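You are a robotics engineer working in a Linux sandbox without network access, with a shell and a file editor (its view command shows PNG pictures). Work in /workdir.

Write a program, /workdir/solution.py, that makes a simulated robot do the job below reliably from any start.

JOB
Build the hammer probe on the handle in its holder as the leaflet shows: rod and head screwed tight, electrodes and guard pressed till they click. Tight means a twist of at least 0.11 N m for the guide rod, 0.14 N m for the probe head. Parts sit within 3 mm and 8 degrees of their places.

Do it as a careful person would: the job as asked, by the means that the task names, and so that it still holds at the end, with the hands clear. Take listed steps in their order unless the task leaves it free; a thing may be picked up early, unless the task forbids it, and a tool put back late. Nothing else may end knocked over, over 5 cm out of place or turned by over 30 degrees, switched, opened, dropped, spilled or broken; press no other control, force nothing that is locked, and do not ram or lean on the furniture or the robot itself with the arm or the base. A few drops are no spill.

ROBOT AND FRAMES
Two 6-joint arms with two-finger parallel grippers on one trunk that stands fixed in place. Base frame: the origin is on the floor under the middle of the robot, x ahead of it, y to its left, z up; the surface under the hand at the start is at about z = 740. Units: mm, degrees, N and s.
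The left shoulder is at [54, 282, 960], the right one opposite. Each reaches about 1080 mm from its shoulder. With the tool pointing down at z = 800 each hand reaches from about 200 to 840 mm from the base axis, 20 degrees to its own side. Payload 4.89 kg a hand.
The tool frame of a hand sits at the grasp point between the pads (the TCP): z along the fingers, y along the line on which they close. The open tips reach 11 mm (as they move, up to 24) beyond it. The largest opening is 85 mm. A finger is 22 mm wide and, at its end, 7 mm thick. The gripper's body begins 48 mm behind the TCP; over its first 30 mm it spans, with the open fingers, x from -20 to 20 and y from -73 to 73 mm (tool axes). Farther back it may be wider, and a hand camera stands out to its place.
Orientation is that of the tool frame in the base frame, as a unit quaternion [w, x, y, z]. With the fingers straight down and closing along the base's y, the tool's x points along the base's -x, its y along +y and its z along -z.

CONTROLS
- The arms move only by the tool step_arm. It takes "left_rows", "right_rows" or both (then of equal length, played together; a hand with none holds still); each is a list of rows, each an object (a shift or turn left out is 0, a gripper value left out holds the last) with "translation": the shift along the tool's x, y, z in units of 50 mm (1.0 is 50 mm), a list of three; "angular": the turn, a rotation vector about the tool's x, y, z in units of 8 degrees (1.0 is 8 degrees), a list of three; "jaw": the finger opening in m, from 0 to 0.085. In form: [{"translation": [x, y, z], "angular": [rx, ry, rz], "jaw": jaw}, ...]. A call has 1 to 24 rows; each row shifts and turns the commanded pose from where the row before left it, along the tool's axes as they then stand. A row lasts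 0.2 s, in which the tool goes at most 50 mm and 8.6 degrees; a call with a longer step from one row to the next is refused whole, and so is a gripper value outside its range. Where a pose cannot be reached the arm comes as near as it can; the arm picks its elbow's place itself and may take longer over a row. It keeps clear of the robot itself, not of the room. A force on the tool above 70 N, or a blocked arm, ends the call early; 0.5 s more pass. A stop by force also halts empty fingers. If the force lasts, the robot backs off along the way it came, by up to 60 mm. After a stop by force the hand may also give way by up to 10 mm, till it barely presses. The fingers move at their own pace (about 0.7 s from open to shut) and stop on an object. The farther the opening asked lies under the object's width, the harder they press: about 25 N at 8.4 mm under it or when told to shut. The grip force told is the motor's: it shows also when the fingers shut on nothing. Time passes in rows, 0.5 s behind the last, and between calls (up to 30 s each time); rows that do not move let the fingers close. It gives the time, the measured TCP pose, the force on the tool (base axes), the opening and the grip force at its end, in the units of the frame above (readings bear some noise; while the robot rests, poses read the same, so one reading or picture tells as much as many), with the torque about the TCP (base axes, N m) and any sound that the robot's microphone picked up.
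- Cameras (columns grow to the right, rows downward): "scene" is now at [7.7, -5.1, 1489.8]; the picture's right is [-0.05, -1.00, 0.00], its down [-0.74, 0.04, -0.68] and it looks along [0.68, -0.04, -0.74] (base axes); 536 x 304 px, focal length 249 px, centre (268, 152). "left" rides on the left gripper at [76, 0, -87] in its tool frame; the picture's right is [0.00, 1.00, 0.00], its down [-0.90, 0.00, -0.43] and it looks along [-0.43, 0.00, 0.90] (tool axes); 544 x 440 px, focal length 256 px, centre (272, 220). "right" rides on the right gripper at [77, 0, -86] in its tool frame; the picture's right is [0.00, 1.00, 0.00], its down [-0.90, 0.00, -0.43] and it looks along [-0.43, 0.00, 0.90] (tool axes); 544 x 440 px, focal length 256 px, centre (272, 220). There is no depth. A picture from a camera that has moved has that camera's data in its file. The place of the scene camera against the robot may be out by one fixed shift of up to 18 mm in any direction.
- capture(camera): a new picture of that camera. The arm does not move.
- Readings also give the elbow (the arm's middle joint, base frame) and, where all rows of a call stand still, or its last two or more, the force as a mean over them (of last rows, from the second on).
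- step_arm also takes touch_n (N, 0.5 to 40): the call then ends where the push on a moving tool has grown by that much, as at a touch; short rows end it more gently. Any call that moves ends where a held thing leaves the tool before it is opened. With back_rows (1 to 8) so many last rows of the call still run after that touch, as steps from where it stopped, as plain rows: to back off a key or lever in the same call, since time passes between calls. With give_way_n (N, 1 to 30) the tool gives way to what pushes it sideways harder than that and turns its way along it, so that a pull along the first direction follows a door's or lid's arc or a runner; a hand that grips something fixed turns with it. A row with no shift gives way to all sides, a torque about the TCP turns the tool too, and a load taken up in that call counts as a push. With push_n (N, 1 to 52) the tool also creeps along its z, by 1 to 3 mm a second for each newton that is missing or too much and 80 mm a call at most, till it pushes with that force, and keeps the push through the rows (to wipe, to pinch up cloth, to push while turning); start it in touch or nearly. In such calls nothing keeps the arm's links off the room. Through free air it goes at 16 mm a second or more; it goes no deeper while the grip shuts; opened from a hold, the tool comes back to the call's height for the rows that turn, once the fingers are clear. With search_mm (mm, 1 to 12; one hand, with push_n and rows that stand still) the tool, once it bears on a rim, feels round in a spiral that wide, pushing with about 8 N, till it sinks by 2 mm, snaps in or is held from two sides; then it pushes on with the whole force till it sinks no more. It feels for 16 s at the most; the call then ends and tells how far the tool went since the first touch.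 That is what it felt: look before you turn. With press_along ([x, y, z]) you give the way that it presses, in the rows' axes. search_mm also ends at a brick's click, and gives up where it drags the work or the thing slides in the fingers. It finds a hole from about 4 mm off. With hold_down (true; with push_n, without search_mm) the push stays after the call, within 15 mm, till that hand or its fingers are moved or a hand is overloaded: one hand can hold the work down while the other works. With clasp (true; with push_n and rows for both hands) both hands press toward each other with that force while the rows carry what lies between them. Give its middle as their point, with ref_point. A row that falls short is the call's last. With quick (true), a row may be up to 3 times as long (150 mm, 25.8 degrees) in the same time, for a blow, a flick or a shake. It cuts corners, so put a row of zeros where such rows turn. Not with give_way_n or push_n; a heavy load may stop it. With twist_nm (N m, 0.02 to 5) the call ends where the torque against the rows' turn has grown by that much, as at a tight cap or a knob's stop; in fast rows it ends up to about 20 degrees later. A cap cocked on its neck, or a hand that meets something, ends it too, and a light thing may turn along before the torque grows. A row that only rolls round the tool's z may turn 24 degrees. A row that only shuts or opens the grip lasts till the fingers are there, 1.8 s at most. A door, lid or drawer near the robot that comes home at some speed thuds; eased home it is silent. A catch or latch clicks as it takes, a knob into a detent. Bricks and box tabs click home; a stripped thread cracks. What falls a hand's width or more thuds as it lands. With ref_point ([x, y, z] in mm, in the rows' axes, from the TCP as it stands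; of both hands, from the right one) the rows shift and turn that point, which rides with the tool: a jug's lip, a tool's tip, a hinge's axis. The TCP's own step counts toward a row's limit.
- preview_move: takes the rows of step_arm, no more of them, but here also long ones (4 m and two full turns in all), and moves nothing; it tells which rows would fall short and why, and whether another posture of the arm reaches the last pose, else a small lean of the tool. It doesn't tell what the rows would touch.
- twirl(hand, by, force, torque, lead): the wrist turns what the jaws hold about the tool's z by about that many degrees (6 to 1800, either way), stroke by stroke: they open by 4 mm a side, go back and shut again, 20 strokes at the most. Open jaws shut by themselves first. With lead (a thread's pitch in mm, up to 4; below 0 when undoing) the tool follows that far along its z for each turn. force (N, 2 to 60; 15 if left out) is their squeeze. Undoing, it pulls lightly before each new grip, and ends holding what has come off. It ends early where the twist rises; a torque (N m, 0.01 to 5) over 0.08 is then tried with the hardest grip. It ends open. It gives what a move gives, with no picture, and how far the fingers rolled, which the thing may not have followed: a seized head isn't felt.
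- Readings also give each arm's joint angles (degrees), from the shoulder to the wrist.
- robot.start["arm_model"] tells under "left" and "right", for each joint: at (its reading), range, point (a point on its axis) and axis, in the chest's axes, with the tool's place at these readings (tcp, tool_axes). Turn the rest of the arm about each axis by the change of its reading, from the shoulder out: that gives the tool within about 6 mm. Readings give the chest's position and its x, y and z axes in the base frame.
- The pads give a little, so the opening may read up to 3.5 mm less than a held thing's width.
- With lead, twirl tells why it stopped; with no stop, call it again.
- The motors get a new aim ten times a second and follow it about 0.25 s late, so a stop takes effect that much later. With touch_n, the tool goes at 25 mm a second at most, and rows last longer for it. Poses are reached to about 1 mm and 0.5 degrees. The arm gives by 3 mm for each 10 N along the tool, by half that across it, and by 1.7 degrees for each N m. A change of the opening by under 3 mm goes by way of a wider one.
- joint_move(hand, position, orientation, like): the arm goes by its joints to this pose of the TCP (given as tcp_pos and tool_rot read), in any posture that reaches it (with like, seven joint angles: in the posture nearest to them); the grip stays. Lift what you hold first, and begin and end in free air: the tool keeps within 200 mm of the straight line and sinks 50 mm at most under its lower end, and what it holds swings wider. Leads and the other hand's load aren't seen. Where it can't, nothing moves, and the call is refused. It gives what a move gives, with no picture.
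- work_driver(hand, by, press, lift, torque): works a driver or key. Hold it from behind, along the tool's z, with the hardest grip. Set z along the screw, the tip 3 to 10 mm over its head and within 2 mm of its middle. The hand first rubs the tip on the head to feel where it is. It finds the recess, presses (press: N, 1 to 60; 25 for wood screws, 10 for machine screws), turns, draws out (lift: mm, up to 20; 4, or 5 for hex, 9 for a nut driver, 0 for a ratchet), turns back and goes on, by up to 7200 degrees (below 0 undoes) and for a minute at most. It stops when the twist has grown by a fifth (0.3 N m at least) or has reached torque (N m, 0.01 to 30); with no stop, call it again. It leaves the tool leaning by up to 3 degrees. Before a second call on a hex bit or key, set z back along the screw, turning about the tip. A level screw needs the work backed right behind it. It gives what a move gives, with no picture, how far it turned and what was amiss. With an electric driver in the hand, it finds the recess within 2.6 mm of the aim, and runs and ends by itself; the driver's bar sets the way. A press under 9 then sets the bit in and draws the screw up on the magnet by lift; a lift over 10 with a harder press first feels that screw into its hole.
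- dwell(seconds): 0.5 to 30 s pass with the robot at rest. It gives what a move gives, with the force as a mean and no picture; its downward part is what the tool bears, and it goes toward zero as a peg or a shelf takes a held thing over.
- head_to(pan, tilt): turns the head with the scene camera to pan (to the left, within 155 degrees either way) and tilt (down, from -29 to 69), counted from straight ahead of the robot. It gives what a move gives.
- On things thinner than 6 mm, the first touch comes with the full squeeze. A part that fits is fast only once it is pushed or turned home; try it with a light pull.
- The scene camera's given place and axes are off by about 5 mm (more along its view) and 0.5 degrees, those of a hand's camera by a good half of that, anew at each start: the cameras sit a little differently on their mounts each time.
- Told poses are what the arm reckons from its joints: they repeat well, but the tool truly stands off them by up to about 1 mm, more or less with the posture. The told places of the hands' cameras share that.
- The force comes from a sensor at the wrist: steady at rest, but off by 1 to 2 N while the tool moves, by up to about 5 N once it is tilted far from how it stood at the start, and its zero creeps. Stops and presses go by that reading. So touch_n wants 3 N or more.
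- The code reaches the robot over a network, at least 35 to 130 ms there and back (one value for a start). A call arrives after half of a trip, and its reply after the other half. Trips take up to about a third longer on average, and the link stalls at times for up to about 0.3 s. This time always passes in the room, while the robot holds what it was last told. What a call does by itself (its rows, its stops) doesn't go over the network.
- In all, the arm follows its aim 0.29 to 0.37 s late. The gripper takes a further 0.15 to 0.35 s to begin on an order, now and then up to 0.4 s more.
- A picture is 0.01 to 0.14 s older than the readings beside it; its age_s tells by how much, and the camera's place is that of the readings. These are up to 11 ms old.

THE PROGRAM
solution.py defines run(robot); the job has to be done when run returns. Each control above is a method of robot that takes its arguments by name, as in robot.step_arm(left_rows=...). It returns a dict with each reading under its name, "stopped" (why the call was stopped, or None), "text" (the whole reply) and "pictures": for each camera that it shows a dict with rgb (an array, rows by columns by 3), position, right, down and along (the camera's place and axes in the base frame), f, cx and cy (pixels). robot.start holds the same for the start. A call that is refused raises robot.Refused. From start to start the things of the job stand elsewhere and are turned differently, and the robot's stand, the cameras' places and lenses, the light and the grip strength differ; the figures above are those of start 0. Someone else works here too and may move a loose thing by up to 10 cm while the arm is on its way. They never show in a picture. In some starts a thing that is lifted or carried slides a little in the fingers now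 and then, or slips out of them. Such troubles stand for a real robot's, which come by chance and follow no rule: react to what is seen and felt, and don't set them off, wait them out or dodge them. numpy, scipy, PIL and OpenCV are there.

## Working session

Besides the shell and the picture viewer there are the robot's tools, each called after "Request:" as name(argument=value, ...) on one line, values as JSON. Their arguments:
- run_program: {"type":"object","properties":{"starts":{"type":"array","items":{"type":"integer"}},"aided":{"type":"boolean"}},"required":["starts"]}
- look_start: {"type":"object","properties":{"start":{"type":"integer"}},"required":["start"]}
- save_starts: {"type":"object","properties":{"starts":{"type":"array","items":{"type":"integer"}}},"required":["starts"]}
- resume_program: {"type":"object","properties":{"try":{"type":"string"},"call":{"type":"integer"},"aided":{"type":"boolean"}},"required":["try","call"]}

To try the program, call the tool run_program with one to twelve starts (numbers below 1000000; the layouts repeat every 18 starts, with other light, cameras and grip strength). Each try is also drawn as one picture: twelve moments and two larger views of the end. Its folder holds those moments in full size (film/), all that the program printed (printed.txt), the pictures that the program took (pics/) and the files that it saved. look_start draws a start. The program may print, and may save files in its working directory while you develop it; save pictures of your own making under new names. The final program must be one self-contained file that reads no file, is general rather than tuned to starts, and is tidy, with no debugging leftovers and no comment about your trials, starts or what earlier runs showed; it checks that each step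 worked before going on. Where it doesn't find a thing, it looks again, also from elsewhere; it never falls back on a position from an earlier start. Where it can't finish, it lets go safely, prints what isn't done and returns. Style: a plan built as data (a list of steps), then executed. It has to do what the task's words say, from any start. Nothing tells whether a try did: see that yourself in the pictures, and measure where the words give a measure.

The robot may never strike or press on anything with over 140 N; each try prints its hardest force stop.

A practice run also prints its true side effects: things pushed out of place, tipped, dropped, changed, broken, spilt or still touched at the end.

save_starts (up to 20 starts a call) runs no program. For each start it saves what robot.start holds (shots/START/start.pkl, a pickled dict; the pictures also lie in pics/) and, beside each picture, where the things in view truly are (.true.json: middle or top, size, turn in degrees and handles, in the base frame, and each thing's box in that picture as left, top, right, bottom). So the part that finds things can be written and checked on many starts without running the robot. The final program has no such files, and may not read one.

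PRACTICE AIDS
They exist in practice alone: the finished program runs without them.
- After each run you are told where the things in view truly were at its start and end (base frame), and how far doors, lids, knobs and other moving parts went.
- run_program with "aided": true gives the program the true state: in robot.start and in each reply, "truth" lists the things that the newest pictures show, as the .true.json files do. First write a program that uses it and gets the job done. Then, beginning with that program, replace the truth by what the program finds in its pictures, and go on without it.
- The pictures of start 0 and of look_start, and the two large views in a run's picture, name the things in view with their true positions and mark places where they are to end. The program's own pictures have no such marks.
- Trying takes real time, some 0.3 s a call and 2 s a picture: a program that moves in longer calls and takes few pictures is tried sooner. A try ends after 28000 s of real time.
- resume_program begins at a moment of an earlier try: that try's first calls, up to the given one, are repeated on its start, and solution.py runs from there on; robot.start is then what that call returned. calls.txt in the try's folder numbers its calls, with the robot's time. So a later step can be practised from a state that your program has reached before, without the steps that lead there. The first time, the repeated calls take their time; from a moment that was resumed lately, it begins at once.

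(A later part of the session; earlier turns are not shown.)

```bash
cd /workdir && cat src/60_grip.py src/80_plan.py
```

```text
# --------------------------------------------------------------------------------- handling things

BACK, LIFT = 75, 80  # how far before a grasp the hand lines up, and how high it lifts
SHOVE = 70  # how far a part is pushed to make room for the hand
LEANS = (0, *(sign * lean for lean in (12, 24, 36, 48, 60, 75, 90, 105, 135) for sign in (1, -1)), 180)


@dataclass(eq=False)
class Grasp:
    """A way for an arm to hold a shape, but for its spin about the shape's axis."""
    arm: Arm
    shape: Shape
    height: float   # of the point on the shape's axis that lies between the pads
    depth: float    # of that point behind the finger tips
    width: float
    lean: float = 0    # of the tool against the axis; at 0 it comes from the top
    offset: float = 0  # of the point from the pads' middle
    play: float = 9    # between the shape and each open finger

    @property
    def opening(self):
        return self.width + 2 * self.play

    @property
    def hold(self):
        """The tool's pose in the shape's frame."""
        return shift(self.height * Z) @ pointing(0, self.lean) @ shift((-self.offset, 0, self.depth - tip(self.width)))

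    @property
    def load(self):
        return Body(self.shape, inv(self.hold))

    def fits(self, tool, solids, without, others):
        """Whether the open hand can come to this pose among the solids, and shut there among those without the shape."""
        way = np.array([tool @ shift(-back * Z) for back in (0, 8, 20, 40)])
        return (self.arm.fits(way[:1], self.width, without, SNUG, others) and self.arm.fits(way, self.opening, solids, SNUG, others)
                and self.arm.fits(tool @ shift(-BACK * Z), self.opening, solids, TRAVEL_MARGIN, others))

    def approach(self, tool):
        self.arm.set_gap(self.opening)
        self.arm.travel(tool @ shift(-BACK * Z))

    def advance(self, tool):
        self.arm.grasp = self
        self.arm.line(tool @ shift(-40 * Z))
        if self.arm.line(tool, 5, touch_n=7, rest=1):
            raise Failed(f'the {self.arm.name} hand met something on its way to the {self.shape.name}')
        self.arm.tare()

    def shut(self, squeeze=None):
        self.arm.set_gap(self.width - (squeeze or self.shape.squeeze))
        if not -3 < self.arm.gap - self.width < 2.5:
            raise Failed(f'the {self.arm.name} hand did not get hold of the {self.shape.name}')


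def grasps(arm, shape, leans=LEANS):
    """All ways to hold the shape, each with a penalty for being less firm than the best."""
    for rank, grip in enumerate(shape.grips):
        for lean, play in itertools.product(leans, (9, 4)):
            for offset in np.sign(lean) * np.array((0, 6, 8) if lean % 90 else (0,)):
                penalty = 10 * rank + 0.4 * abs(lean) + 10 * bool(lean % 90) + 2 * abs(offset) + 4 * (9 - play)
                yield Grasp(arm, shape, *grip, lean, offset, play), penalty


def choose_pick(cell, part, uses):
    """The best grasp and tool pose to pick the part up with, for the first of the uses that any is good for.
    Both are None if no hand can get at it."""
    solids, without = cell.solids(), cell.solids([part])
    choices = []
    for arm in cell.arms:
        for grasp, penalty in grasps(arm, part.shape):
            tools = part.pose @ SPINS @ grasp.hold
            postures, reached = arm.solve(tools)
            tilts = angle(tools[:, :3, 2], -Z)
            costs = penalty + 0.6 * tilts + 0.3 * arm.effort(postures) + 12 * (arm is not cell.nearest(part.middle))
            costs += cell.random.uniform(0, 8 * cell.setbacks, len(costs))
            choices += [(costs[k], grasp, tools[k]) for k in np.flatnonzero(reached & (tilts < 80))]
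    choices.sort(key=lambda choice: choice[0])
    others = {arm: cell.other(arm).parked_balls() for arm in cell.arms}

    @cache
    def fits(index):
        _, grasp, tool = choices[index]
        lifted = np.array([shift(up * Z) @ tool for up in (15, 35, LIFT)])
        return (grasp.fits(tool, solids, without, others[grasp.arm]) and grasp.arm.fits(lifted, grasp.width, without, SNUG)
                and grasp.arm.fits(lifted[-1], grasp.width, without, TRAVEL_MARGIN, others[grasp.arm], grasp.load))

    for use in map(cache, uses):
        for index, (_, grasp, tool) in enumerate(choices):
            if fits(index) and use(grasp):
                return grasp, tool
    return None, None


def take(cell, grasp, tool, part, views):
    """Shut the hand on the part, watching that it is still there."""
    arm, hold = grasp.arm, inv(part.pose) @ tool
    for move in (grasp.approach, grasp.advance):
        move(part.pose @ hold)
        views = [*views, cell.look(arm)]
        confirm(part, views)
    miss = (inv(arm.pose) @ part.pose @ hold)[:3, 3]
    grasp.shut()
    arm.load = Body(part.shape, shift(miss * (X + Z)) @ inv(hold))


def shoves(cell, part):
    """The level ways, best first, along which the part can slide to a place with more room."""
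    solids, balls, found = cell.solids([part], grow=0), part.balls(), []
    things = Solids(cell.things([part]))
    for way in SHOVE * SPINS[:, :3, 0]:
        room = [(solids.distance(balls[:, :3] + share * way + Z) - balls[:, 3]).min() for share in np.linspace(0, 1, 12)]
        end = part.middle + way
        if min(room) > min(room[0], 1) - 1 and (np.abs(apply(inv(cell.board), end) - BOARD[0]) < np.subtract(BOARD[1], 20))[:2].all():
            gain = min(norm((end - cell.probe.at(0))[:2]), 150) + min((things.distance(balls[:, :3] + way) - balls[:, 3]).min(), 50)
            found.append((gain + cell.random.uniform(0, 8 * cell.setbacks), way))
    return [way for _, way in sorted(found, key=lambda pair: -pair[0])]


def shove(cell, part):
    """Push the part to a place with more room, with the tips of the shut fingers. Tells whether there was a way to."""
    solids, without, own = cell.solids(), cell.solids([part]), Solids(part.solids(4))
    tips = gripper_balls(0)[gripper_balls(0)[:, 2] > 0]
    for way, arm in itertools.product(shoves(cell, part), sorted(cell.arms, key=lambda each: each is not cell.nearest(part.middle))):
        others = cell.other(arm).parked_balls()
        for stance in STANCES[np.argsort(-np.abs(STANCES[:, 2, 2]), kind='stable')]:
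            low = (apply(stance, tips[:, :3])[:, 2] - tips[:, 3]).min()
            tool = shift((part.middle - tip(0) * stance[:3, 2]) * (X + Y) + (cell.floor(part.middle) + 2 - low) * Z) @ stance
            while (own.distance(apply(tool, tips[:, :3])) < tips[:, 3]).any():
                tool = shift(-3 * unit(way)) @ tool
            end = shift(way + 7 * unit(way)) @ tool
            if (arm.fits(blend(tool, end, 6), 0, without, SNUG, others) and arm.fits(blend(end, shift(LIFT * Z) @ end, 3), 0, without, SNUG)
                    and arm.fits(blend(tool @ shift(-BACK * Z), tool, 6), 0, solids, SNUG)
                    and arm.fits(np.array([tool @ shift(-BACK * Z), shift(LIFT * Z) @ end]), 0, solids, TRAVEL_MARGIN)):
                cell.other(arm).park()
                arm.set_gap(0)
                arm.travel(tool @ shift(-BACK * Z))
                if not arm.line(tool, 5, touch_n=7):
                    arm.line(end, 4, touch_n=10)
                arm.line(shift(-3 * unit(way)) @ arm.pose)
                arm.line(shift(LIFT * Z) @ arm.pose)
                return True
    return False


def make_room(cell, part):
    """Free a part that no hand can get at: push it into the open, or else put a loose neighbour elsewhere."""
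    if shove(cell, part):
        return
    gaps = {body: Solids(body.solids()).distance(part.balls()[:, :3]).min() for body in cell.loose if body is not part}
    for neighbour in sorted(gaps, key=gaps.get):
        if gaps[neighbour] < 60 and (arm := pick(cell, neighbour, [partial(stands, cell)])):
            return set_down(cell, arm)


def pick(cell, part, uses):
    """Pick the part up, for one of the uses or else any way. Gives the arm that has it, or None if no hand can get at it."""
    views = inspect(cell, part)
    grasp, tool = choose_pick(cell, part, [*uses, lambda grasp: True])
    if grasp is None:
        return None
    arm = grasp.arm
    cell.other(arm).park()
    take(cell, grasp, tool, part, views)
    cell.loose.remove(part)
    arm.line(shift(15 * Z) @ arm.pose, 5)
    arm.line(shift((LIFT - 15) * Z) @ arm.pose)
    return arm


def let_go(arm, way):
    """Open the hand and draw it away."""
    opening, arm.grasp, arm.load = arm.grasp.opening, None, None
    arm.set_gap(opening)
    arm.line(shift(way) @ arm.pose, 12)


def setting(cell, grasp, load, tilts):
    """A tool pose in which the load rests on a free spot of the board, at the first of the tilts that has one."""
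    arm, solids, others = grasp.arm, cell.solids(), cell.other(grasp.arm).parked_balls()
    spots = apply(cell.board, np.array([(x, y, 0) for x in range(-150, 1, 25) for y in range(-250, 251, 25)]))
    things = Solids(cell.things())
    costs = norm(spots - cell.board[:3, 3] + 130 * X, axis=1) / 6 - np.minimum(things.distance(spots + 10 * Z), 80)
    lean = np.degrees(np.arctan2(-load.axis[0], -load.axis[2]))
    for tilt, spot in itertools.product(tilts, spots[np.argsort(costs)[:12]]):
        stance = pointing(0, lean - np.copysign(tilt, lean))
        rest = Body(load.shape, stance @ load.pose)
        tools = shift(spot) @ SPINS @ shift(-rest.middle * (X + Y) - rest.lowest * Z) @ stance
        efforts = cell.random.random(len(tools)) if tilt else arm.effort(arm.solve(tools)[0])
        for tool in tools[np.argsort(efforts)] if stance[2, 2] < -0.2 else ():
            if (grasp.fits(tool, solids, solids, others) and arm.fits(tool, grasp.width, things, SNUG, load=load)
                    and arm.fits(shift(LIFT * Z) @ tool, grasp.width, solids, TRAVEL_MARGIN, others, load)):
                return tool
    return None


def stands(cell, grasp):
    """Whether a part that is held this way can be set down upright."""
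    return grasp.shape.stands and abs(grasp.lean) < 70 and setting(cell, grasp, grasp.load, [0]) is not None


def set_down(cell, arm):
    """Put the load on a free spot of the board: upright if that can be done, or else any way."""
    shape = arm.load.shape
    tool = setting(cell, arm.grasp, arm.load, (0, shape.lying, 180, 55)[not shape.stands:])
    if tool is None:
        raise Failed(f'there is no place for the {shape.name}')
    cell.other(arm).park()
    arm.travel(shift(LIFT * Z) @ tool)
    arm.line(shift(14 * Z) @ tool)
    arm.line(shift(-2 * Z) @ tool, 2, touch_n=4)
    cell.loose.append(arm.held)
    let_go(arm, -BACK * tool[:3, 2])


def meeting(cell, giving, load, wanted):
    """Tool poses for the giver and the taker, and the taker's grasp, to pass the load from hand to hand."""
    giver, taker = giving.arm, cell.other(giving.arm)
    taking, solids = Grasp(taker, load.shape, *load.shape.grips[0]), cell.solids()
    if max(taking.width, taking.height - giving.height) < 25 or not wanted(taking):
        return None
    places = [cell.board[:3, 3] * (1, 0, 1) + place for place in ((-80, 0, 170), (-130, 0, 210), (-190, 0, 260))]
    for place, tilt, heading in itertools.product(places, (45, 65, 30), (90, 125, 55)):
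        frame = shift(place) @ turn(heading * taker.side * Z) @ turn(tilt * Y) @ shift(-load.shape.height / 2 * Z)
        gives, takes = frame @ SPINS[::2] @ inv(load.pose), frame @ SPINS[::2] @ taking.hold
        for give in sorted(gives, key=lambda tool: tool[2, 2]):
            away = np.array([give @ shift(-back * Z) for back in (0, 15, 40, BACK)])
            if giver.fits(away, giving.opening, solids, TRAVEL_MARGIN) and giver.fits(give, giving.width, solids, TRAVEL_MARGIN, load=load):
                postures = giver.solve(away)[0]
                others = np.vstack([*giver.balls(postures, giving.opening), *giver.balls(postures[:1], giving.width)])
                for k in np.argsort(taker.effort(taker.solve(takes)[0])):
                    if taking.fits(takes[k], solids, solids, others):
                        return give, inv(give) @ takes[k], taking
    return None


def hand_over(cell, giver, give, relative, taking):
    """Pass the load to the other hand, which takes it from the top."""
    taker, hold = taking.arm, inv(giver.load.pose) @ relative
    taker.park()
    giver.travel(give)
    taking.approach(giver.held.pose @ hold)
    views = [cell.look(giver), cell.look(taker)]
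    giver.sight_load(views)
    take(cell, taking, giver.held.pose @ hold, giver.held, views)
    let_go(giver, -BACK * give[:3, 2])
    giver.park()
    return taker


# ---------------------------------------------------------------------------------------- the plan

ATTEMPTS = 10  # at each step
COCKED = ((15, 3), (35, 3), (35, 8))  # tilts at which a part may hang on the probe, and how deep
PLAN = (
    Step('screw the guide rod into the handle', ROD, screw, 78, 77, 68, twist=0.11, collar=(25, 7.4, 22)),
    Step('slide the first buffer onto the rod', BUFFER, slide, 202, 91, 91),
    Step('slide the weight onto the rod', WEIGHT, slide, 202, 103, 103),
    Step('slide the second buffer onto the rod', BUFFER, slide, 202, 165, 165),
    Step('screw the probe head onto the rod', HEAD, screw, 202, 196, 190, twist=0.14),
    Step('press the first electrode into the head', ELECTRODE, press, 219, 210, 210, side=12.5),
    Step('press the second electrode into the head', ELECTRODE, press, 219, 210, 210, side=-12.5),
    Step('press the guard onto the head', GUARD, press, 255, 206, 206),
)


def examine(cell, step):
    """Look at the probe. Gives the step's part as it sits there, or None if it is not there, and the views."""
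    cell.pending = step.room(cell)
    target = step.place(cell, step.seat + step.shape.height / 2)[:3, 3]
    views = cell.observe(cell.nearest(target), target, ((200, (35, 60)), (200, (45, 75))), without=[cell.probe, cell.pending])
    sight_probe(cell, [view.behind(Body(step.shape, step.place(cell)).balls()) for view in views])
    poses = [step.place(cell, height) for height in np.arange(step.seat, step.entry + 1, 4)]
    if not step.side:
        poses += [step.place(cell, step.entry - depth) @ spin @ turn(tilt * X) for spin in SPINS[::3] for tilt, depth in COCKED]

    def plausible(body):
        foot = apply(inv(step.place(cell)), body.at(0))
        shown = step.shape.colour == 'steel' or min(coloured(body, [view]) for view in views) > 0.25
        return shown and foot[2] > -4 and norm(foot[:2]) < 7 + step.shape.radius / 3

    part, merit = best_fit([Body(step.shape, pose @ spin) for pose in poses for spin in step.shape.spins], views, 2, plausible)
    cell.pending = part if merit > SEEN else None
    return cell.pending, views


def is_done(cell, step, part):
    return (part is not None and (cell.fast or step.fasten is slide)
            and norm(part.at(0) - step.place(cell)[:3, 3]) < 2.7 and angle(part.axis, cell.probe.axis) < 6)


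def carry_out(cell, step, shapes):
    """Do one step, or what a setback has left of it, and see that it is done."""
    part, views = examine(cell, step) if cell.pending else (None, [])
    if not is_done(cell, step, part):
        cell.fast = False
        if not cell.carrier() and all(body.shape is not step.shape for body in cell.loose or ()):
            survey(cell, shapes[bool(part):])
        if part:
            take_up(cell, step, part, views)
        else:
            bring_on(cell, fetch(cell, step), step)
        part, _ = examine(cell, step)
        if not is_done(cell, step, part):
            raise Failed(f'the {step.shape.name} is not fast in its place')
    pose = cell.probe.pose
    if step.shape is HEAD:  # the probe's x is to point at the far socket, which is filled first
        pose = pose @ turn(rotvec_of(inv(pose) @ part.pose) * Z)
        pose = pose @ turn(180 * Z * (pose[0, 0] < 0))
    cell.probe = Body(joined((cell.probe.shape, 0, 0), (step.shape, step.side, step.seat)), pose)
    cell.pending, cell.fast = None, False


def stand_back(cell):
    """Free the hands from whatever they are at, and take them out of the way. The handle is let go last."""
    for arm in sorted(cell.arms, key=lambda each: (bool(each.grasp) and each.grasp.shape is HANDLE, bool(each.load))):
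        if arm.load and not arm.line(shift(8 * Z) @ arm.pose, 2, touch_n=12):
            near = norm((arm.held.middle - cell.probe.at(0))[:2]) < 40
            clear = cell.probe.at(cell.probe.shape.height + HOVER if near else LIFT)[2]
            arm.line(shift(max(clear - arm.held.lowest, 0) * Z) @ arm.pose, 8)
            continue
        if arm.grasp:
            let_go(arm, -BACK * arm.pose[:3, 2])
        arm.park()


def clear_hands(cell, keep=None):
    """Stand back, and put down what is still held unless it has the shape to keep."""
    stand_back(cell)
    arm = cell.carrier()
    if arm and arm.load.shape is not keep:
        set_down(cell, arm)
        arm.park()


def recover(cell, step):
    """After a setback a part that is not in a hand may be anywhere, on the probe too.
    After every other setback a held part is put down, to be taken anew."""
    clear_hands(cell, keep=step.shape if cell.setbacks % 2 else None)
    if not cell.carrier():
        cell.loose, cell.pending = None, step.room(cell) if cell.calibrated else None


def run(robot):
    cell = Cell(robot)
    steps = list(PLAN)
    while steps and cell.setbacks < ATTEMPTS:
        try:
            if cell.setbacks:
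                recover(cell, steps[0])
            carry_out(cell, steps[0], [step.shape for step in steps])
            print('Done:', steps.pop(0).text)
            cell.setbacks = 0
        except (Failed, robot.Refused) as trouble:
            print(f'Setback ({steps[0].text}): {trouble}')
            cell.setbacks += 1
    for _ in range(3):
        try:
            clear_hands(cell)
            break
        except (Failed, robot.Refused) as trouble:
            print(f'Setback (clear the hands): {trouble}')
    for step in steps:
        print('Not done:', step.text)
```

```bash
cd /workdir && cat src/70_mount.py
```

```text
# ------------------------------------------------------------------------------ mounting the parts

HOVER = 30       # how far over the probe's top a part is brought
PITCH = 1.5      # of both threads
ROLL_END = 160   # how far the wrist rolls either way
TIGHT, TIGHT_ENOUGH = 0.15, 0.09  # the torque over the least one that is aimed at, and that will do if the pads slip
RETRIES = ((0, 0), (0, 0), (1.5, 0), (-1.5, 0), (0, 1.5), (0, -1.5))  # where a part is tried, off its aim


@dataclass(frozen=True)
class Step:
    """One step of the leaflet. Heights are those of the part's foot over the handle's foot."""
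    text: str
    shape: Shape
    fasten: Callable
    entry: float        # where it would meet a rim, if it were off its place
    start: float        # where it comes to rest before it is fastened
    seat: float         # where it ends
    side: float = 0     # how far it sits beside the probe's axis
    twist: float = 0    # the least torque to screw it to
    collar: tuple = ()  # a thicker grip for that torque

    def place(self, cell, height=None):
        return cell.probe.pose @ shift((self.side, 0, self.seat if height is None else height))

    def height_of(self, cell, body):
        return apply(inv(cell.probe.pose), body.at(0))[2]

    def room(self, cell):
        """The room that the part may take up on the probe, before it is in its place."""
        top = self.entry + self.shape.height
        return Body(Shape('room', top, ((self.side, self.seat, top, self.shape.radius, 0),)), cell.probe.pose)


def descent(cell, step, load, spin, low):
    """Tool poses along the way on which the load is lowered onto the probe, down to that height."""
    heights = np.linspace(low, cell.probe.shape.height + HOVER, 5)
    return np.array([step.place(cell, height) @ spin @ inv(load.pose) for height in heights])


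def mounting(cell, step, grasp, load, spins=SPINS, margin=SNUG):
    """The spin about its axis at which the load can be brought onto the probe, and the height at which
    the hand has to let go of it. None, if it cannot be mounted as it is held."""
    arm, solids, others = grasp.arm, cell.solids([cell.pending], grow=0), cell.other(grasp.arm).parked_balls()
    if angle(load.axis, -Z) > (9 if step.twist else 115):
        return None
    postures, reached = arm.solve(step.place(cell) @ spins @ inv(load.pose))
    costs = np.abs(postures[:, 5] - ROLL_END) if step.twist else arm.effort(postures)
    lows = np.arange(step.seat, step.entry - 15, 6) if step.fasten is slide else [step.seat]
    for low, spin in itertools.product(lows, spins[reached][np.argsort(costs[reached])]):
        tools = descent(cell, step, load, spin, low - 2 * (step.fasten is slide))
        if all(arm.fits(tools, gap, solids, margin, others) for gap in (grasp.width, grasp.opening)):
            return spin, low
    return None


def mounts(cell, step, grasp):
    return mounting(cell, step, grasp, grasp.load) is not None


def fetch(cell, step):
    """Get the part into a hand that can mount it. If it cannot be picked up that way, it is set down
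    upright in between, passed from hand to hand, or else laid where it can be got at better."""
    direct = partial(mounts, cell, step)

    def passes(grasp):
        return abs(grasp.lean) >= 90 and meeting(cell, grasp, grasp.load, direct) is not None

    for _ in range(4):
        arm = cell.carrier()
        if arm is None:
            parts = sorted((part for part in cell.loose if part.shape is step.shape),
                           key=lambda part: norm(part.middle - cell.probe.at(0)))
            if not parts:
                raise Failed(f'the {step.shape.name} is nowhere to be seen')
            part = parts[cell.setbacks // 2 % len(parts)]
            arm = pick(cell, part, (direct, partial(stands, cell), passes))
            if arm is None:
                make_room(cell, part)
                raise Failed(f'there was no room to get at the {step.shape.name}')
        if mounting(cell, step, arm.grasp, arm.load):
            return arm
        if not stands(cell, arm.grasp) and (plan := meeting(cell, arm.grasp, arm.load, direct)):
            hand_over(cell, arm, *plan)
        else:
            set_down(cell, arm)
    raise Failed(f'the {step.shape.name} cannot be held the right way')


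def sight_probe(cell, views):
    """Correct the pose of the probe, which can rock and turn in its holder."""
    views = [view.behind(cell.holder.balls()) for view in views]
    probe, score = refine(cell.probe, views, (2, 2, 0.7, 1, 1, 3), (7, 5, 3, 2, 2), frame=cell.probe.pose)
    if score < 0.15:
        raise Failed('the probe is not to be seen in its holder')
    cell.probe = probe


def watch(cell, arm, target, way):
    """Bring the other hand's camera to look at the target from the side that the arm's own camera judges
    least well, clear of the arm on its way."""
    other, own = cell.other(arm), (apply(arm.pose, CAMERA) - target) * (X + Y)
    unlike = [target + sign * unit(own) + 0.4 * Z for sign in (1, -1)]
    swept = arm.balls(arm.solve(way)[0], arm.gap).reshape(-1, 4)
    for distance, apart in ((190, 60), (230, 60), (200, 35), (270, 20), (330, 20)):
        pose = cell.viewpoint(other, target, distance, (55, 85), unlike, apart, [cell.probe], swept)
        if pose is not None:
            return other.travel(pose)


def hold_handle(cell, arm, step):
    """Let the other hand hold the handle, out of the way of the arm as it turns the part."""
    holder, solids, without = cell.other(arm), cell.solids(), cell.solids([cell.probe])
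    postures = arm.solve(step.place(cell) @ SPINS[::2] @ inv(arm.load.pose))[0]
    others = arm.balls(postures, arm.grasp.opening).reshape(-1, 4)
    choices = []
    for lean, play in itertools.product((50, 42, 58, 35, -50), (11, 5)):
        grasp = Grasp(holder, HANDLE, *HANDLE.grips[0], lean, play=play)
        tools = cell.probe.pose @ SPINS @ grasp.hold
        costs = angle(tools[:, :3, 2] * (X + Y), (0.15, -holder.side, 0)) + abs(lean - 50) + 4 * (11 - play)
        choices += [(cost + cell.random.uniform(0, 10 * cell.setbacks), grasp, tool) for cost, tool in zip(costs, tools)]
    for _, grasp, tool in sorted(choices, key=lambda choice: choice[0]):
        if grasp.fits(tool, solids, without, others):
            grasp.approach(tool)
            grasp.advance(tool)
            return grasp.shut()
    raise Failed('there is no room to hold the handle')


def bring_on(cell, arm, step):
    """Put the held part onto the probe, aiming by both hands' cameras, and fasten it."""
    spin, low = mounting(cell, step, arm.grasp, arm.load)
    other, hover = cell.other(arm), cell.probe.shape.height + HOVER

    def tool(height, miss=(0, 0)):
        return step.place(cell, height) @ shift((*miss, 0)) @ spin @ inv(arm.load.pose)

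    other.park()
    arm.travel(tool(hover))
    if step.twist:
        hold_handle(cell, arm, step)
    for miss in RETRIES:
        if not step.twist:
            watch(cell, arm, step.place(cell, step.entry)[:3, 3], descent(cell, step, arm.load, spin, step.entry + 6))
        for height in (hover, step.entry + 14):
            arm.line(tool(height), 8, rest=1)
            views = [cell.look(each) for each in cell.arms]
            arm.sight_load([view.behind(cell.probe.balls()) for view in views])
            sight_probe(cell, [view.behind(arm.held.balls()) for view in views])
            _, low = mounting(cell, step, arm.grasp, arm.load, spin[None], -0.5) or (None, None)
            if low is None:
                raise Failed(f'the {step.shape.name} has shifted in the hand')
        if not step.twist:
            other.park()
        arm.line(tool(step.entry + 6, miss), 3, rest=2)
        arm.tare()
        goal = max(low, step.start) - 1.5
        if not arm.line(tool(max(goal, step.entry - 20), miss), 2, touch_n=4) and goal < step.entry - 20:
            arm.line(tool(goal, miss), 4, touch_n=5)
        if step.height_of(cell, arm.held) < min(step.entry - 3.5, goal + 12) or step.entry - step.start < 3:
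            if step.fasten(cell, arm, step):
                return
        arm.line(shift((hover - step.height_of(cell, arm.held)) * cell.probe.axis) @ arm.pose, 6)
    raise Failed(f'the {step.shape.name} does not go on')


def take_up(cell, step, part, views):
    """Take hold of a part that was left on the probe unfinished, and fasten it."""
    grasp, tool = choose_pick(cell, part, [partial(mounts, cell, step)])
    if grasp is None:
        raise Failed(f'neither hand can get at the {step.shape.name}')
    arm = grasp.arm
    cell.other(arm).park()
    take(cell, grasp, tool, part, views)
    cell.pending = None
    if step.twist:
        hold_handle(cell, arm, step)
    if step.fasten is slide or step.height_of(cell, part) > step.start + 4 or not step.fasten(cell, arm, step):
        raise Failed(f'the {step.shape.name} has to be put on anew')


def holds(cell, arm):
    """Pull lightly at the part, and tell whether it is fast."""
    for _ in range(5):
        arm.line(shift(1.5 * cell.probe.axis) @ arm.pose, 1, rest=4)
        if (arm.idle - arm.reading('ft_force')) @ cell.probe.axis > 3.3:
            return True
    return False


def slide(cell, arm, step):
    """Let a part that is threaded on the rod slide home."""
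    let_go(arm, (cell.probe.shape.height + HOVER - step.height_of(cell, arm.held)) * cell.probe.axis)
    return True


def press(cell, arm, step):
    """Press a part home till it clicks. Tells whether it is fast."""
    for push in (4, 7, 11):
        if not cell.fast:
            arm.line(shift(-(2 + 0.6 * push) * cell.probe.axis) @ arm.pose, 1, touch_n=push)
    if not cell.fast and not holds(cell, arm):
        return False
    cell.fast = True
    let_go(arm, (step.shape.height + 10) * cell.probe.axis)
    return True


def swing(cell, arm, body, degrees, **options):
    """Turn the hand about the axis of the body between its pads, the way that tightens."""
    middle = apply(arm.pose, body.at(arm.grasp.height))
    turns = np.linspace(0, -degrees, 2 + int(abs(degrees) / 8))
    return arm.follow(np.array([about(middle, each * cell.probe.axis) @ arm.pose for each in turns]), **options)


def roll(arm, end, step=24, lead=0, **options):
    """Roll the wrist to that angle by so many degrees a row, following a thread of that lead."""
    degrees = arm.posture[5] - end
    count = int(abs(degrees) / step) + 1
    row = {'angular': [0, 0, degrees / count / 8], 'translation': [0, 0, lead * degrees / count / 360 / 50]}
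    return arm.play([row] * count, **options)


def screw(cell, arm, step):
    """Start the thread and run the part down it, then tighten it. Tells whether the thread took."""
    if step.collar or step.height_of(cell, arm.held) > step.seat + 2:
        stroke = arm.posture[5] + ROLL_END
        swing(cell, arm, arm.load, stroke, push_n=4, twist_nm=0.12)
        part = arm.held
        if not holds(cell, arm):
            swing(cell, arm, arm.load, arm.posture[5] + ROLL_END - stroke)
            return False
        arm.load = None
        run_down(cell, arm, step, part)
    arm.load = None
    tighten(cell, arm, step)
    cell.fast = True
    let_go(cell.other(arm), -BACK * cell.other(arm).pose[:3, 2])
    return True


def run_down(cell, arm, step, part):
    """Centre the hand on the part, and turn it stroke by stroke until it meets its seat."""
    grasp = arm.grasp
    arm.set_gap(grasp.opening)
    upright = turn(np.degrees(np.cross(cell.probe.axis, arm.pose[:3, 2]))) @ arm.pose
    arm.line(shift(part.at(grasp.height) - apply(upright, grasp.load.at(grasp.height))) @ upright, 3)
    turns = (step.height_of(cell, part) - step.seat) / PITCH + 2.5
    for _ in range(int(turns * 180 / ROLL_END)):
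        arm.set_gap(grasp.opening)
        roll(arm, ROLL_END)
        grasp.shut()
        if roll(arm, -ROLL_END, 13.5, PITCH, twist_nm=0.1):
            return


def twist(cell, arm, step):
    """The torque in the thread that the arm turns. A sensor's zero drifts as a leaning hand swings,
    so the torque on a collar is read at the hand that holds the handle."""
    gauge, sign = (cell.other(arm), -1) if step.collar else (arm, 1)
    arm.play([{}] * 3)
    lever = gauge.pose[:3, 3] - apply(gauge.pose, gauge.grasp.load.at(gauge.grasp.height))
    return sign * (gauge.reading('ft_torque') + np.cross(lever / 1000, gauge.reading('ft_force'))) @ cell.probe.axis


def tighten(cell, arm, step):
    """Turn the part in small steps, by its collar if it has one, until the torque is well over the step's least."""
    grasp, span = arm.grasp, 100
    if step.collar:
        let_go(arm, (step.shape.height - grasp.height + 40) * cell.probe.axis)
        cell.pending = Body(step.shape, step.place(cell))
        grasp, tool, span = choose_tightening(cell, arm, step)
        grasp.approach(tool)
        grasp.advance(tool)
    turned, torques = 0, [0, 0, 0]
    for stroke in range(6):
        arm.set_gap(grasp.opening)
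        if step.collar:
            swing(cell, arm, grasp.load, -turned)
        else:
            roll(arm, max(arm.posture[5], span - ROLL_END))
        zero, turned, tight = np.mean([twist(cell, arm, step) for _ in range(4)]), 0, False
        grasp.shut()
        while turned < span and not tight:
            more = 2 if max(torques[-3:]) > 0.12 or not turned else 4 if max(torques[-3:]) > 0.06 else 8
            swing(cell, arm, grasp.load, more)
            turned += more
            torques.append(twist(cell, arm, step) - zero)
            tight = max(np.mean(torques[-3:]), torques[-1] - 0.12) > step.twist + TIGHT
        if tight or stroke and np.sort(torques)[-3:].mean() > step.twist + TIGHT_ENOUGH:
            return let_go(arm, -BACK * arm.pose[:3, 2])
    raise Failed(f'the {step.shape.name} does not get tight')


def choose_tightening(cell, arm, step):
    """A grasp on the collar from the side, with the tool's pose and how far it can swing from there."""
    solids, without, others = cell.solids(grow=0), cell.solids([cell.pending], grow=0), cell.other(arm).present_balls()
    best = 0, None, None
    for lean in (50, 42, 58, 35):
        grasp = Grasp(arm, step.shape, *step.collar, lean)
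        tools = cell.pending.pose @ SPINS @ grasp.hold
        free = [grasp.fits(tool, solids, without, others) for tool in tools]
        for k, tool in enumerate(tools):
            span = 15 * (len(list(itertools.takewhile(bool, (free[k - n] for n in range(7))))) - 1)
            if span > best[0]:
                best = span, grasp, tool
        if best[0] >= 60:
            break
    if best[0] < 15:
        raise Failed(f'there is no room to tighten the {step.shape.name}')
    return best[1], best[2], best[0] - 6
```

```bash
cd /workdir && cat src/30_arm.py
```

```text
# ---------------------------------------------------------------------------------------- the arms

UPPER_ARM, FOREARM, WRIST_SIDE, WRIST_LINK, TOOL_LENGTH = 425, 392, 134, 100, 242
CAMERA = np.array([76.5, 0, -86.5])
OPEN = 85
TRAVEL_MARGIN, SNUG = 12, 1.2  # the room that a hand keeps on its way, and at a part
WRIST_BALLS = 11   # so many of an arm's last balls stand for its wrist
TRUNK_RANGE = 220  # how near to the base's axis their middles may come


def tip(gap):
    """How far the finger tips reach beyond the TCP at this opening."""
    return 11 + 0.922 * (np.sqrt(57.15 ** 2 - (gap / 2 - 4.9) ** 2) - 43)


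def gripper_balls(gap):
    """Balls (x, y, z, radius) in the tool frame that stand for the gripper and its camera."""
    y, z = gap / 2, tip(gap)
    finger = [(x, y + dy, z, 0) for x in (-11, 0, 11) for dy in (0, 7)]
    finger += [(x, y + 3.5, z - dz, 3.5) for x in (-7.5, -2.5, 2.5, 7.5) for dz in (3.5, 9)]
    finger += [(x, y + 6.5, z - dz, 6.5) for x in (-5, 5) for dz in (15, 23, 31)]
    finger += [(x, y + dy, z - dz, 11) for x in (-7, 7) for dy, dz in ((12, 44), (24, 48))]
    finger += [(x, *place, 12) for x in (-8, 8) for place in ((y / 2 + 40, z / 2 - 60), (y / 4 + 46, -72), (30, -62))]
    body = [(0, y, z, 21) for y in (-21, 0, 21) for z in (-69, -86)]
    body += [(0, 0, z, 39) for z in (-118, -145, -175, -205)]
    body += [(-40, 0, -92, 17), (-40, 0, -108, 17), (52, 0, -108, 16), (81, 10, -98, 23), (81, -10, -98, 23)]
    return np.concatenate([finger, np.array(finger) * (1, -1, 1, 1), body])


class Arm:
    """One arm. Its postures are rows of: heading, upper arm's tilt, elbow's bend, and the tool's
    pitch, side lean and roll against the arm's plane."""

    def __init__(self, cell, name):
        self.cell, self.name = cell, name
        self.side = 1 if name == 'left' else -1
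        start = cell.readings
        self.shoulder = start['chest position'] + start['arm_model'][name]['point'][0] @ np.array(start['chest axes'])
        self.mount = np.eye(4)  # the camera's true place against its told one
        self.grasp = None       # how the hand is shut on something
        self.load = None        # the carried body, with its pose in the tool frame
        self.idle = np.zeros(3)  # the force that is read while the hand touches nothing
        self.home = shift(self.shoulder + (420, -40 * self.side, 70)) @ DOWN

    def reading(self, key):
        return np.array(self.cell.readings[f'{self.name}_{key}'], float)

    @property
    def pose(self):
        pose = shift(self.reading('tcp_pos'))
        pose[:3, :3] = Rotation.from_quat(np.roll(self.reading('tool_rot'), -1)).as_matrix()
        return pose

    @property
    def gap(self):
        return float(self.reading('finger_gap'))

    @property
    def posture(self):
        return self.solve(self.pose)[0][0]

    @property
    def held(self):
        return Body(self.load.shape, self.pose @ self.load.pose)

    def tare(self):
        self.idle = self.reading('ft_force')

    def sight_load(self, views):
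        """Correct where the load sits between the pads, where it can slide and swivel."""
        frame, spread = self.pose @ shift(self.load.at(self.grasp.height)), (2, 0.5, 3, 0.5, 4, 0.5)
        seen, score = refine(self.held, views, spread, (7, 5, 3, 2, 2), frame)
        for slip in (turn(6 * Y), turn(-6 * Y), shift(6 * Z), shift(12 * Z)):
            slipped = Body(seen.shape, frame @ slip @ inv(frame) @ self.held.pose)
            rival, rival_score = refine(slipped, views, spread, (3, 2, 2), frame)
            if rival_score > score + 0.025:
                seen, score = rival, rival_score
        if score > 0.1:
            self.load = Body(seen.shape, inv(self.pose) @ seen.pose)

    # Kinematics

    def solve(self, poses):
        """The postures for the poses, and whether each keeps well inside the arm's limits."""
        poses = np.reshape(poses, (-1, 4, 4))
        wrist = poses[:, :3, 3] - TOOL_LENGTH * poses[:, :3, 2] - self.shoulder
        far = np.maximum(norm(wrist[:, :2], axis=1), WRIST_SIDE + 1)
        heading = np.arctan2(wrist[:, 1], wrist[:, 0]) + self.side * np.arcsin(WRIST_SIDE / far)
        tool = Rotation.from_rotvec(np.outer(-heading, Z)).as_matrix() @ poses[:, :3, :3] @ DOWN[:3, :3]
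        pitch = np.arctan2(tool[:, 0, 2], tool[:, 2, 2])
        lean = np.arcsin(np.clip(-tool[:, 1, 2], -1, 1))
        roll = np.arctan2(tool[:, 1, 0], tool[:, 1, 1])
        out = np.sqrt(far ** 2 - WRIST_SIDE ** 2) - WRIST_LINK * np.cos(pitch)
        up = wrist[:, 2] + WRIST_LINK * np.sin(pitch)
        bend = np.arccos(np.clip((out ** 2 + up ** 2 - UPPER_ARM ** 2 - FOREARM ** 2) / (2 * UPPER_ARM * FOREARM), -1, 1))
        tilt = np.arctan2(out, up) - np.arctan2(FOREARM * np.sin(bend), UPPER_ARM + FOREARM * np.cos(bend))
        postures = np.degrees(np.stack([heading, tilt, bend, pitch, lean, roll], axis=1))
        _, tilt, bend, pitch, lean, roll = postures.T
        return postures, ((bend > 22) & (bend < 150) & (np.abs(tilt) < 88) & (np.abs(tilt + bend - pitch - 100) < 155)
                          & (self.side * lean > -68) & (self.side * lean < 54) & (np.abs(roll) < 169))

    def links(self, postures):
        """The tool poses for the postures, and the balls (x, y, z, radius) that stand for the arm."""
        heading, tilt, bend, pitch, lean, roll = np.radians(postures).T[:, :, None]
        ahead, inward = np.cos(heading) * X + np.sin(heading) * Y, self.side * (np.sin(heading) * X - np.cos(heading) * Y)
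        elbow = self.shoulder + UPPER_ARM * (np.sin(tilt) * ahead + np.cos(tilt) * Z)
        end = elbow + FOREARM * (np.sin(tilt + bend) * ahead + np.cos(tilt + bend) * Z)
        knuckle, link = end + WRIST_SIDE * inward, np.cos(pitch) * ahead - np.sin(pitch) * Z
        wrist = knuckle + WRIST_LINK * link
        poses = np.tile(np.eye(4), (len(postures), 1, 1))
        poses[:, :3, :3] = (Rotation.from_rotvec(heading * Z) * Rotation.from_euler('YXZ', np.hstack([pitch, lean, roll]))
                            ).as_matrix() @ DOWN[:3, :3]
        poses[:, :3, 3] = wrist + TOOL_LENGTH * poses[:, :3, 2]
        chains = ((self.shoulder + 138 * inward, elbow + 138 * inward, 66, 6), (elbow, end, 52, 9),
                  (end - 20 * inward, knuckle + 20 * inward, 47, 5), (knuckle - 20 * link, wrist + 20 * link, 47, 4),
                  (wrist - 25 * poses[:, :3, 2], wrist, 47, 2))
        balls = [np.insert(a + s * (b - a), 3, radius, axis=1)
                 for a, b, radius, count in chains for s in np.linspace(0, 1, count)]
        return poses, np.stack(balls, axis=1)

    def balls(self, postures, gap, load=None):
        """All balls of the arm, its gripper and a load, for each posture."""
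        poses, arm = self.links(postures)
        hand = np.concatenate([gripper_balls(gap), load.balls()]) if load else gripper_balls(gap)
        placed = np.tile(hand, (len(poses), 1, 1))
        placed[..., :3] = hand[:, :3] @ poses[:, :3, :3].transpose(0, 2, 1) + poses[:, None, :3, 3]
        return np.concatenate([placed, arm], axis=1)

    def present_balls(self):
        return self.balls(self.posture[None], self.gap, self.load)[0]

    def parked_balls(self):
        return self.balls(self.solve(self.home)[0], OPEN)[0]

    def clearance(self, postures, gap, solids, others=None, load=None):
        """The least distance over the postures to the solids, to the other arm's balls, and of the wrist to the trunk."""
        balls = self.balls(postures, gap, load)
        wrist, balls = balls[:, -WRIST_BALLS:], balls.reshape(-1, 4)
        least = min((solids.distance(balls[:, :3]) - balls[:, 3]).min(), norm(wrist[..., :2], axis=-1).min() - TRUNK_RANGE)
        if others is not None:
            least = min(least, (cdist(balls[:, :3], others[:, :3]) - balls[:, 3:] - others[:, 3]).min())
        return least

    def fits(self, poses, gap, solids, margin, others=None, load=None):
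        """Whether the arm can go through the poses and keep the margin."""
        postures, reached = self.solve(poses)
        return (reached.all() and np.abs(np.diff(postures, axis=0)).max(initial=0) < 90
                and self.clearance(postures, gap, solids, others, load) >= margin)

    def effort(self, postures, start=None):
        """About how many rows it takes to get to the postures."""
        change = postures - (self.posture if start is None else start)
        return norm(change * (0.3, 0.25, 0.2, 0.13, 0.13, 0.12), axis=-1)

    # Motion

    def play(self, rows, **options):
        """Play the rows. Tells whether a touch or a twist that the options ask for ended them."""
        for first in range(0, len(rows), 24):
            stopped = self.cell.call('step_arm', **{f'{self.name}_rows': rows[first:first + 24]}, **options)
            if self.load and (self.gap < self.grasp.width - 3.2 or 'left the tool' in stopped):
                name, self.load = self.load.shape.name, None
                raise Failed(f'the {name} slipped out of the {self.name} hand')
            if 'asked' in stopped:
                return True
            if stopped:
                raise Failed(f'the {self.name} arm was stopped: {stopped}')
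        return False

    def follow(self, poses, rest=0, **options):
        steps = inv(poses[:-1]) @ poses[1:]
        rows = [{'translation': (step[:3, 3] / 50).tolist(), 'angular': (rotvec / 8).tolist()}
                for step, rotvec in zip(steps, rotvec_of(steps))]
        return self.play(rows + [{}] * rest, **options)

    def line(self, goal, step=15, **options):
        """Go straight to the goal, by so many mm a row."""
        start = self.pose
        length = max(norm(goal[:3, 3] - start[:3, 3]) / step, norm(rotvec_of(inv(start) @ goal)) / 6)
        return self.follow(blend(start, goal, int(length) + 1), **options)

    def set_gap(self, gap):
        if abs(gap - self.gap) > 2:
            self.play([{'jaw': float(np.clip(gap, 0, OPEN)) / 1000}])

    def travel(self, goal):
        """Go to the goal round everything that is known to be in the way."""
        posture = self.solve(goal)[0][0]
        for _ in range(2):
            route = self.route(posture, TRAVEL_MARGIN) or self.route(posture, TRAVEL_MARGIN / 2)
            if route is None:
                raise Failed(f'there is no free way for the {self.name} arm')
            for start, end in itertools.pairwise(route):
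                share = np.linspace(0, 1, 40)[:, None]
                poses = self.links(start + share * (end - start))[0]
                steps = inv(poses[:-1]) @ poses[1:]
                rows = np.maximum(norm(steps[:, :3, 3], axis=1) / (30 if self.load else 42), norm(rotvec_of(steps), axis=1) / 8)
                rows = np.append(0, np.cumsum(rows + 1e-6))
                marks = np.linspace(0, rows[-1], int(rows[-1]) + 2)
                marks = np.insert(marks, -1, 0.3 * marks[-2] + 0.7 * marks[-1])
                self.follow(self.links(start + np.interp(marks, rows, share[:, 0])[:, None] * (end - start))[0], rest=1)
            miss = inv(self.pose) @ goal
            if norm(miss[:3, 3]) < 4 and norm(rotvec_of(miss)) < 2:
                return
        raise Failed(f'the {self.name} arm did not get where it was sent')

    def route(self, end, margin):
        """The shortest way to the posture that keeps the margin, over two postures in between at the most."""
        start, solids, others = self.posture, self.cell.solids(), self.cell.other(self).present_balls()
        room = [self.clearance(posture[None], self.gap, solids, others, self.load) for posture in (start, end)]
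        stops, limits = [start, end], [min(margin, r) - 1.5 for r in room]
        known = {}

        def free(i, j):
            if (i, j) not in known:
                count = 3 + int(2.5 * self.effort(stops[j], stops[i]))
                way = np.linspace(stops[i], stops[j], count)
                limit = min(limits[k] if k < 2 else margin for k in (i, j))
                known[i, j] = all(self.clearance(way[k::3], self.gap, solids, others, self.load) >= limit for k in (1, 2, 0))
            return known[i, j]

        if free(0, 1):
            return stops
        random = self.cell.random
        drawn_back = [pose @ shift(-back * Z) for pose in self.links(np.array(stops))[0] for back in (30, 50, 100)]
        for spread, drawn_in in ((1, 0), (1, 50), (2, 0), (0.5, 50), (3, 0), (0.5, 20)):
            folds = random.uniform(0, drawn_in, (24, 2)) @ [(0, -1, 0.5, 0, 0, 0), (0, 0, 0.5, 0, 0, 0)]
            poses = self.links(start + random.choice((0, 0.5, 1), (24, 1)) * (end - start) + folds)[0]
            poses[:, :3, 3] += spread * random.uniform((-70, -50, 0), (20, 50, 110), (24, 3))
            postures, reached = self.solve([*poses, *drawn_back * (len(stops) == 2)])
            stops += [p for p in postures[reached] if self.clearance(p[None], self.gap, solids, others, self.load) > margin]
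            between = range(2, len(stops))
            ways = [(0, *via, 1) for count in (1, 2) for via in itertools.permutations(between, count)]
            table = np.array([self.effort(np.array(stops), stop) for stop in stops]) + 4
            for way in sorted(ways, key=lambda w: table[w[:-1], w[1:]].sum()):
                if free(0, way[1]) and free(way[-2], 1) and all(free(*pair) for pair in itertools.pairwise(way)):
                    return [stops[k] for k in way]
        return None

    def park(self):
        if norm(self.home[:3, 3] - self.pose[:3, 3]) > 20:
            self.travel(self.home)
```

```bash
cd /workdir && cat dev/t_re.py dev/t_show.py dev/rec.py && cat dev/build.py
```

```text
# replays all recorded inspects and examines with the present code
import glob,re,sys
from rec import *
from multiprocessing import Pool
NAMES={'guide rod':'guide rod','buffer':'rubber buffer','slide weight':'slide weight','probe head':'probe head','electrode':'electrode','guard':'electrode guard'}
def one(d):
    run,st=re.findall(r'(\d+)_start(\d+)',d)[0]; R=Run(run,st); out=[]; n=0
    for e in R.vis:
        if e[0]!='best_fit' or e[1]!=sys.argv[1]: continue
        cell,part,views=R.undump(e[3]); cell.observe=lambda *a,**k:views; n+=1
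        T=[t for w in views for t in (w.truth or []) if t['name']==NAMES[part.shape.name]]
        old=R.undump(e[6]); err=lambda b:min([norm(b.middle-t['centre']) for t in T] or [-1]) if b else -1
        if e[1]=='inspect':
            try: inspect(cell,part); new=part
            except Failed as x: new=None
            if new is None or err(new)>3 or err(old)>3: out.append('%s/%s:%d %s old %.1f(%.2f) new %.1f'%(run,st,e[2],part.shape.name,err(old),e[7],err(new)))
        else:
            k=max(k for k in R.states if k<e[2]); step=PLAN[R.states[k]['step']]
            sol.sight_probe=lambda *a:None
            new,_=examine(cell,step); was=old if e[7]>SEEN else None
            there=any(norm(np.subtract(t['centre'],step.place(cell)[:3,3])[:2])<14 and t['centre'][2]>step.place(cell)[2,3] for t in T)
            if (new is None)!=(was is None) or (new is not None)!=there or new and (err(new)>2.5 or norm(new.middle-was.middle)>1): out.append('%s/%s:%d %s there %d old %.1f(%.2f) new %.1f tilt %d'%(run,st,e[2],part.shape.name,there,err(old),e[7],err(new),angle(new.axis,Z) if new else -1))
    return out,n
with Pool(2) as p:
    N=0
    for o,n in p.imap(one,sorted(sum((glob.glob('/workdir/runs/%s_start*'%r) for r in sys.argv[2:]),[]))):
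        N+=n
        for l in o: print(l,flush=True)
print(N)
import sys
from rec import *
ims=[]
for a in sys.argv[1:]:
    run,st,n,who=a.replace('/',':').split(':'); R=Run(run,st)
    e=[e for e in R.vis if e[0]=='best_fit' and e[2]==int(n) and e[1]==who][0]
    cell,part,views=R.undump(e[3]); cell.observe=lambda *a,**k:views
    log=[]; _b=sol.best_fit
    def bf(*a):
        o=_b(*a); log.append(o); return o
    sol.best_fit=bf
    if who=='inspect':
        try: inspect(cell,part)
        except Failed as x: print(x)
    else:
        step=PLAN[R.states[max(k for k in R.states if k<e[2])]['step']]; sol.sight_probe=lambda *a:None
        examine(cell,step)
    sol.best_fit=_b
    print(a,[(round(m,2),b and (b.middle.round(1).tolist(),round(angle(b.axis,Z)))) for b,m in log],[(t['centre'],t['tilt']) for t in views[-1].truth or [] if part.shape.name.split()[-1] in t['name'].split()[-1]])
    b=log[-1][0] or part
    ims+=[draw(v,b,4,52) for v in views[-2:]]
mont(ims,4)
import pickle,types,cv2,numpy as np
import sol
from sol import *
from data import mont,draw,cell_of
KNOWN={s.name:s for s in(HANDLE,ROD,BUFFER,WEIGHT,HEAD,ELECTRODE,GUARD)}
class Run:
    def __init__(s,run,start):
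        d=pickle.load(open(f'/workdir/runs/{run}_start{start}/rec.pkl','rb')); s.__dict__.update(d); s.by={r[0]:r for r in s.rec}
        s.cell=Cell(types.SimpleNamespace(start=s.start))
    def readings(s,n):
        r=dict(s.start)
        for k,c,a,o in s.rec:
            if k>n: break
            if c!='capture': r.update(o)
        return r
    def view(s,idx,mount=None,screens=None):
        n,k,a,o=s.by[idx]; pic=dict(o['pic']); pic['rgb']=cv2.imdecode(pic['rgb'],1)
        arm=s.cell.arms[a['camera']=='right']
        if mount is not None: arm.mount=mount
        v=View(pic,arm); v.raw=pic['rgb']; v.idx=idx; v.truth=o.get('truth')
        if screens is not None: v.screens=screens
        return v
    def undump(s,x):
        if isinstance(x,tuple):
            if x[0]=='view': return s.view(x[1],x[3],x[4])
            if x[0]=='body': return Body(KNOWN.get(x[1][0]) or Shape(*x[1]),x[2])
            if x[0]=='shape': return KNOWN[x[1]]
            if x[0]=='cell':
                c=s.cell; c.settle(x[1]); c.probe=s.undump(x[2]); c.loose=s.undump(x[3]); return c
        if isinstance(x,list): return [s.undump(y) for y in x]
        return x
    def show(s,n,who=None,z=3,half=60):
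        ims=[]
        for e in s.vis:
            if e[2]==n and e[0]!='find_parts' and (who is None or e[1]==who):
                views=s.undump(e[3])[-1]; b=s.undump(e[6])
                if b: ims+=[draw(v,b,z,half) for v in views[-2:]]
        return ims
if __name__=='__main__':
    import sys
    ims=[]
    for a in sys.argv[1:]:
        run,st,n,*w=a.replace('/',':').split(':'); ims+=Run(run,st).show(int(n),w[0] if w else None,*map(int,w[1:]))
    mont(ims,4)
import glob,sys
src=''.join(open(f).read() for f in sorted(glob.glob('/workdir/src/*.py')))
open('/workdir/dev/sol.py','w').write(src.rstrip()+'\n')
for t in sys.argv[1:]: src+='\n\n'+open(t).read()
open('/workdir/solution.py','w').write(src.rstrip()+'\n')
```

```bash
cd /workdir && time dev/py dev/t_re.py inspect 029 2>&1 | tail -40
```

```text
029/100:73 guide rod old 34.4(0.24) new 25.4
029/100:73 guide rod old 25.3(0.28) new 25.3
029/100:101 guide rod old 25.1(0.27) new 25.1
029/100:101 guide rod old 25.1(0.27) new 25.1
029/100:129 guide rod old 25.0(0.23) new 24.5
029/100:129 guide rod old 20.6(0.27) new 20.8
029/102:93 guide rod old 28.5(0.20) new 32.8
029/102:93 guide rod old 32.8(0.21) new 32.8
029/102:118 guide rod old 39.2(0.18) new -1.0
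029/102:118 guide rod old 39.2(0.18) new 39.0
029/102:137 guide rod old 22.1(0.25) new 22.2
029/102:137 guide rod old 22.2(0.26) new 22.2
029/102:162 guide rod old 39.1(0.12) new 39.1
029/102:162 guide rod old 39.2(0.12) new 39.1
029/102:190 guide rod old 15.0(0.16) new 13.8
029/102:190 guide rod old 13.6(0.21) new 12.1
029/102:216 guide rod old 13.2(0.14) new 14.1
029/102:216 guide rod old 14.7(0.13) new -1.0
029/96:86 guide rod old 28.2(0.19) new -1.0
029/96:86 guide rod old 12.6(0.18) new -1.0
029/96:105 guide rod old 16.3(0.28) new 16.3
029/96:105 guide rod old 16.3(0.28) new 16.3
029/96:291 buffer old 8.5(0.05) new 1.5
298
real	2m37.859s
user	4m59.001s
sys	0m2.397s
```

```bash
cd /workdir && dev/py dev/t_show.py 029/100:73:inspect 029/100:129:inspect 029/102:93:inspect 029/102:137:inspect 029/102:190:inspect 029/96:86:inspect 029/96:105:inspect 2>&1 | tail -20
```

```text
029/100:73:inspect [(np.float64(0.24), ([607.8, 73.3, 774.6], 87)), (np.float64(0.28), ([607.8, 64.3, 775.3], 89))] [([608.0, 39.0, 777.0], 90), ([792.0, -112.0, 771.0], 0)]
029/100:129:inspect [(np.float64(0.23), ([604.2, 63.4, 773.6], 90)), (np.float64(0.22), ([603.5, 62.9, 775.4], 87))] [([609.0, 39.0, 777.0], 90), ([792.0, -112.0, 771.0], 0), ([561.0, -131.0, 771.0], 0)]
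029/102:93:inspect [(np.float64(0.2), ([605.6, 212.2, 767.6], 88)), (np.float64(0.21), ([608.6, 211.1, 756.8], 96))] [([604.0, 185.0, 776.0], 97), ([562.0, 52.0, 771.0], 0)]
029/102:137:inspect [(np.float64(0.25), ([606.3, 184.8, 755.6], 91)), (np.float64(0.26), ([606.4, 184.8, 755.5], 91))] [([601.0, 185.0, 777.0], 90), ([562.0, 52.0, 771.0], 0), ([696.0, 149.0, 771.0], 0)]
029/102:190:inspect [(np.float64(0.16), ([604.8, 186.1, 759.3], 94)), (np.float64(0.2), ([606.8, 184.4, 761.1], 97))] [([600.0, 183.0, 773.0], 108), ([562.0, 52.0, 771.0], 0), ([696.0, 149.0, 771.0], 0)]
the guide rod is not where it was
029/96:86:inspect [(np.float64(0.19), ([637.7, -105.3, 754.2], 94)), (np.float64(0.18), ([641.2, -86.7, 756.4], 94))] [([641.0, -83.0, 770.0], 92), ([810.0, -202.0, 771.0], 0)]
029/96:105:inspect [(np.float64(0.28), ([651.4, -79.7, 757.9], 92)), (np.float64(0.28), ([651.4, -79.7, 757.9], 92))] [([641.0, -83.0, 770.0], 92)]
```

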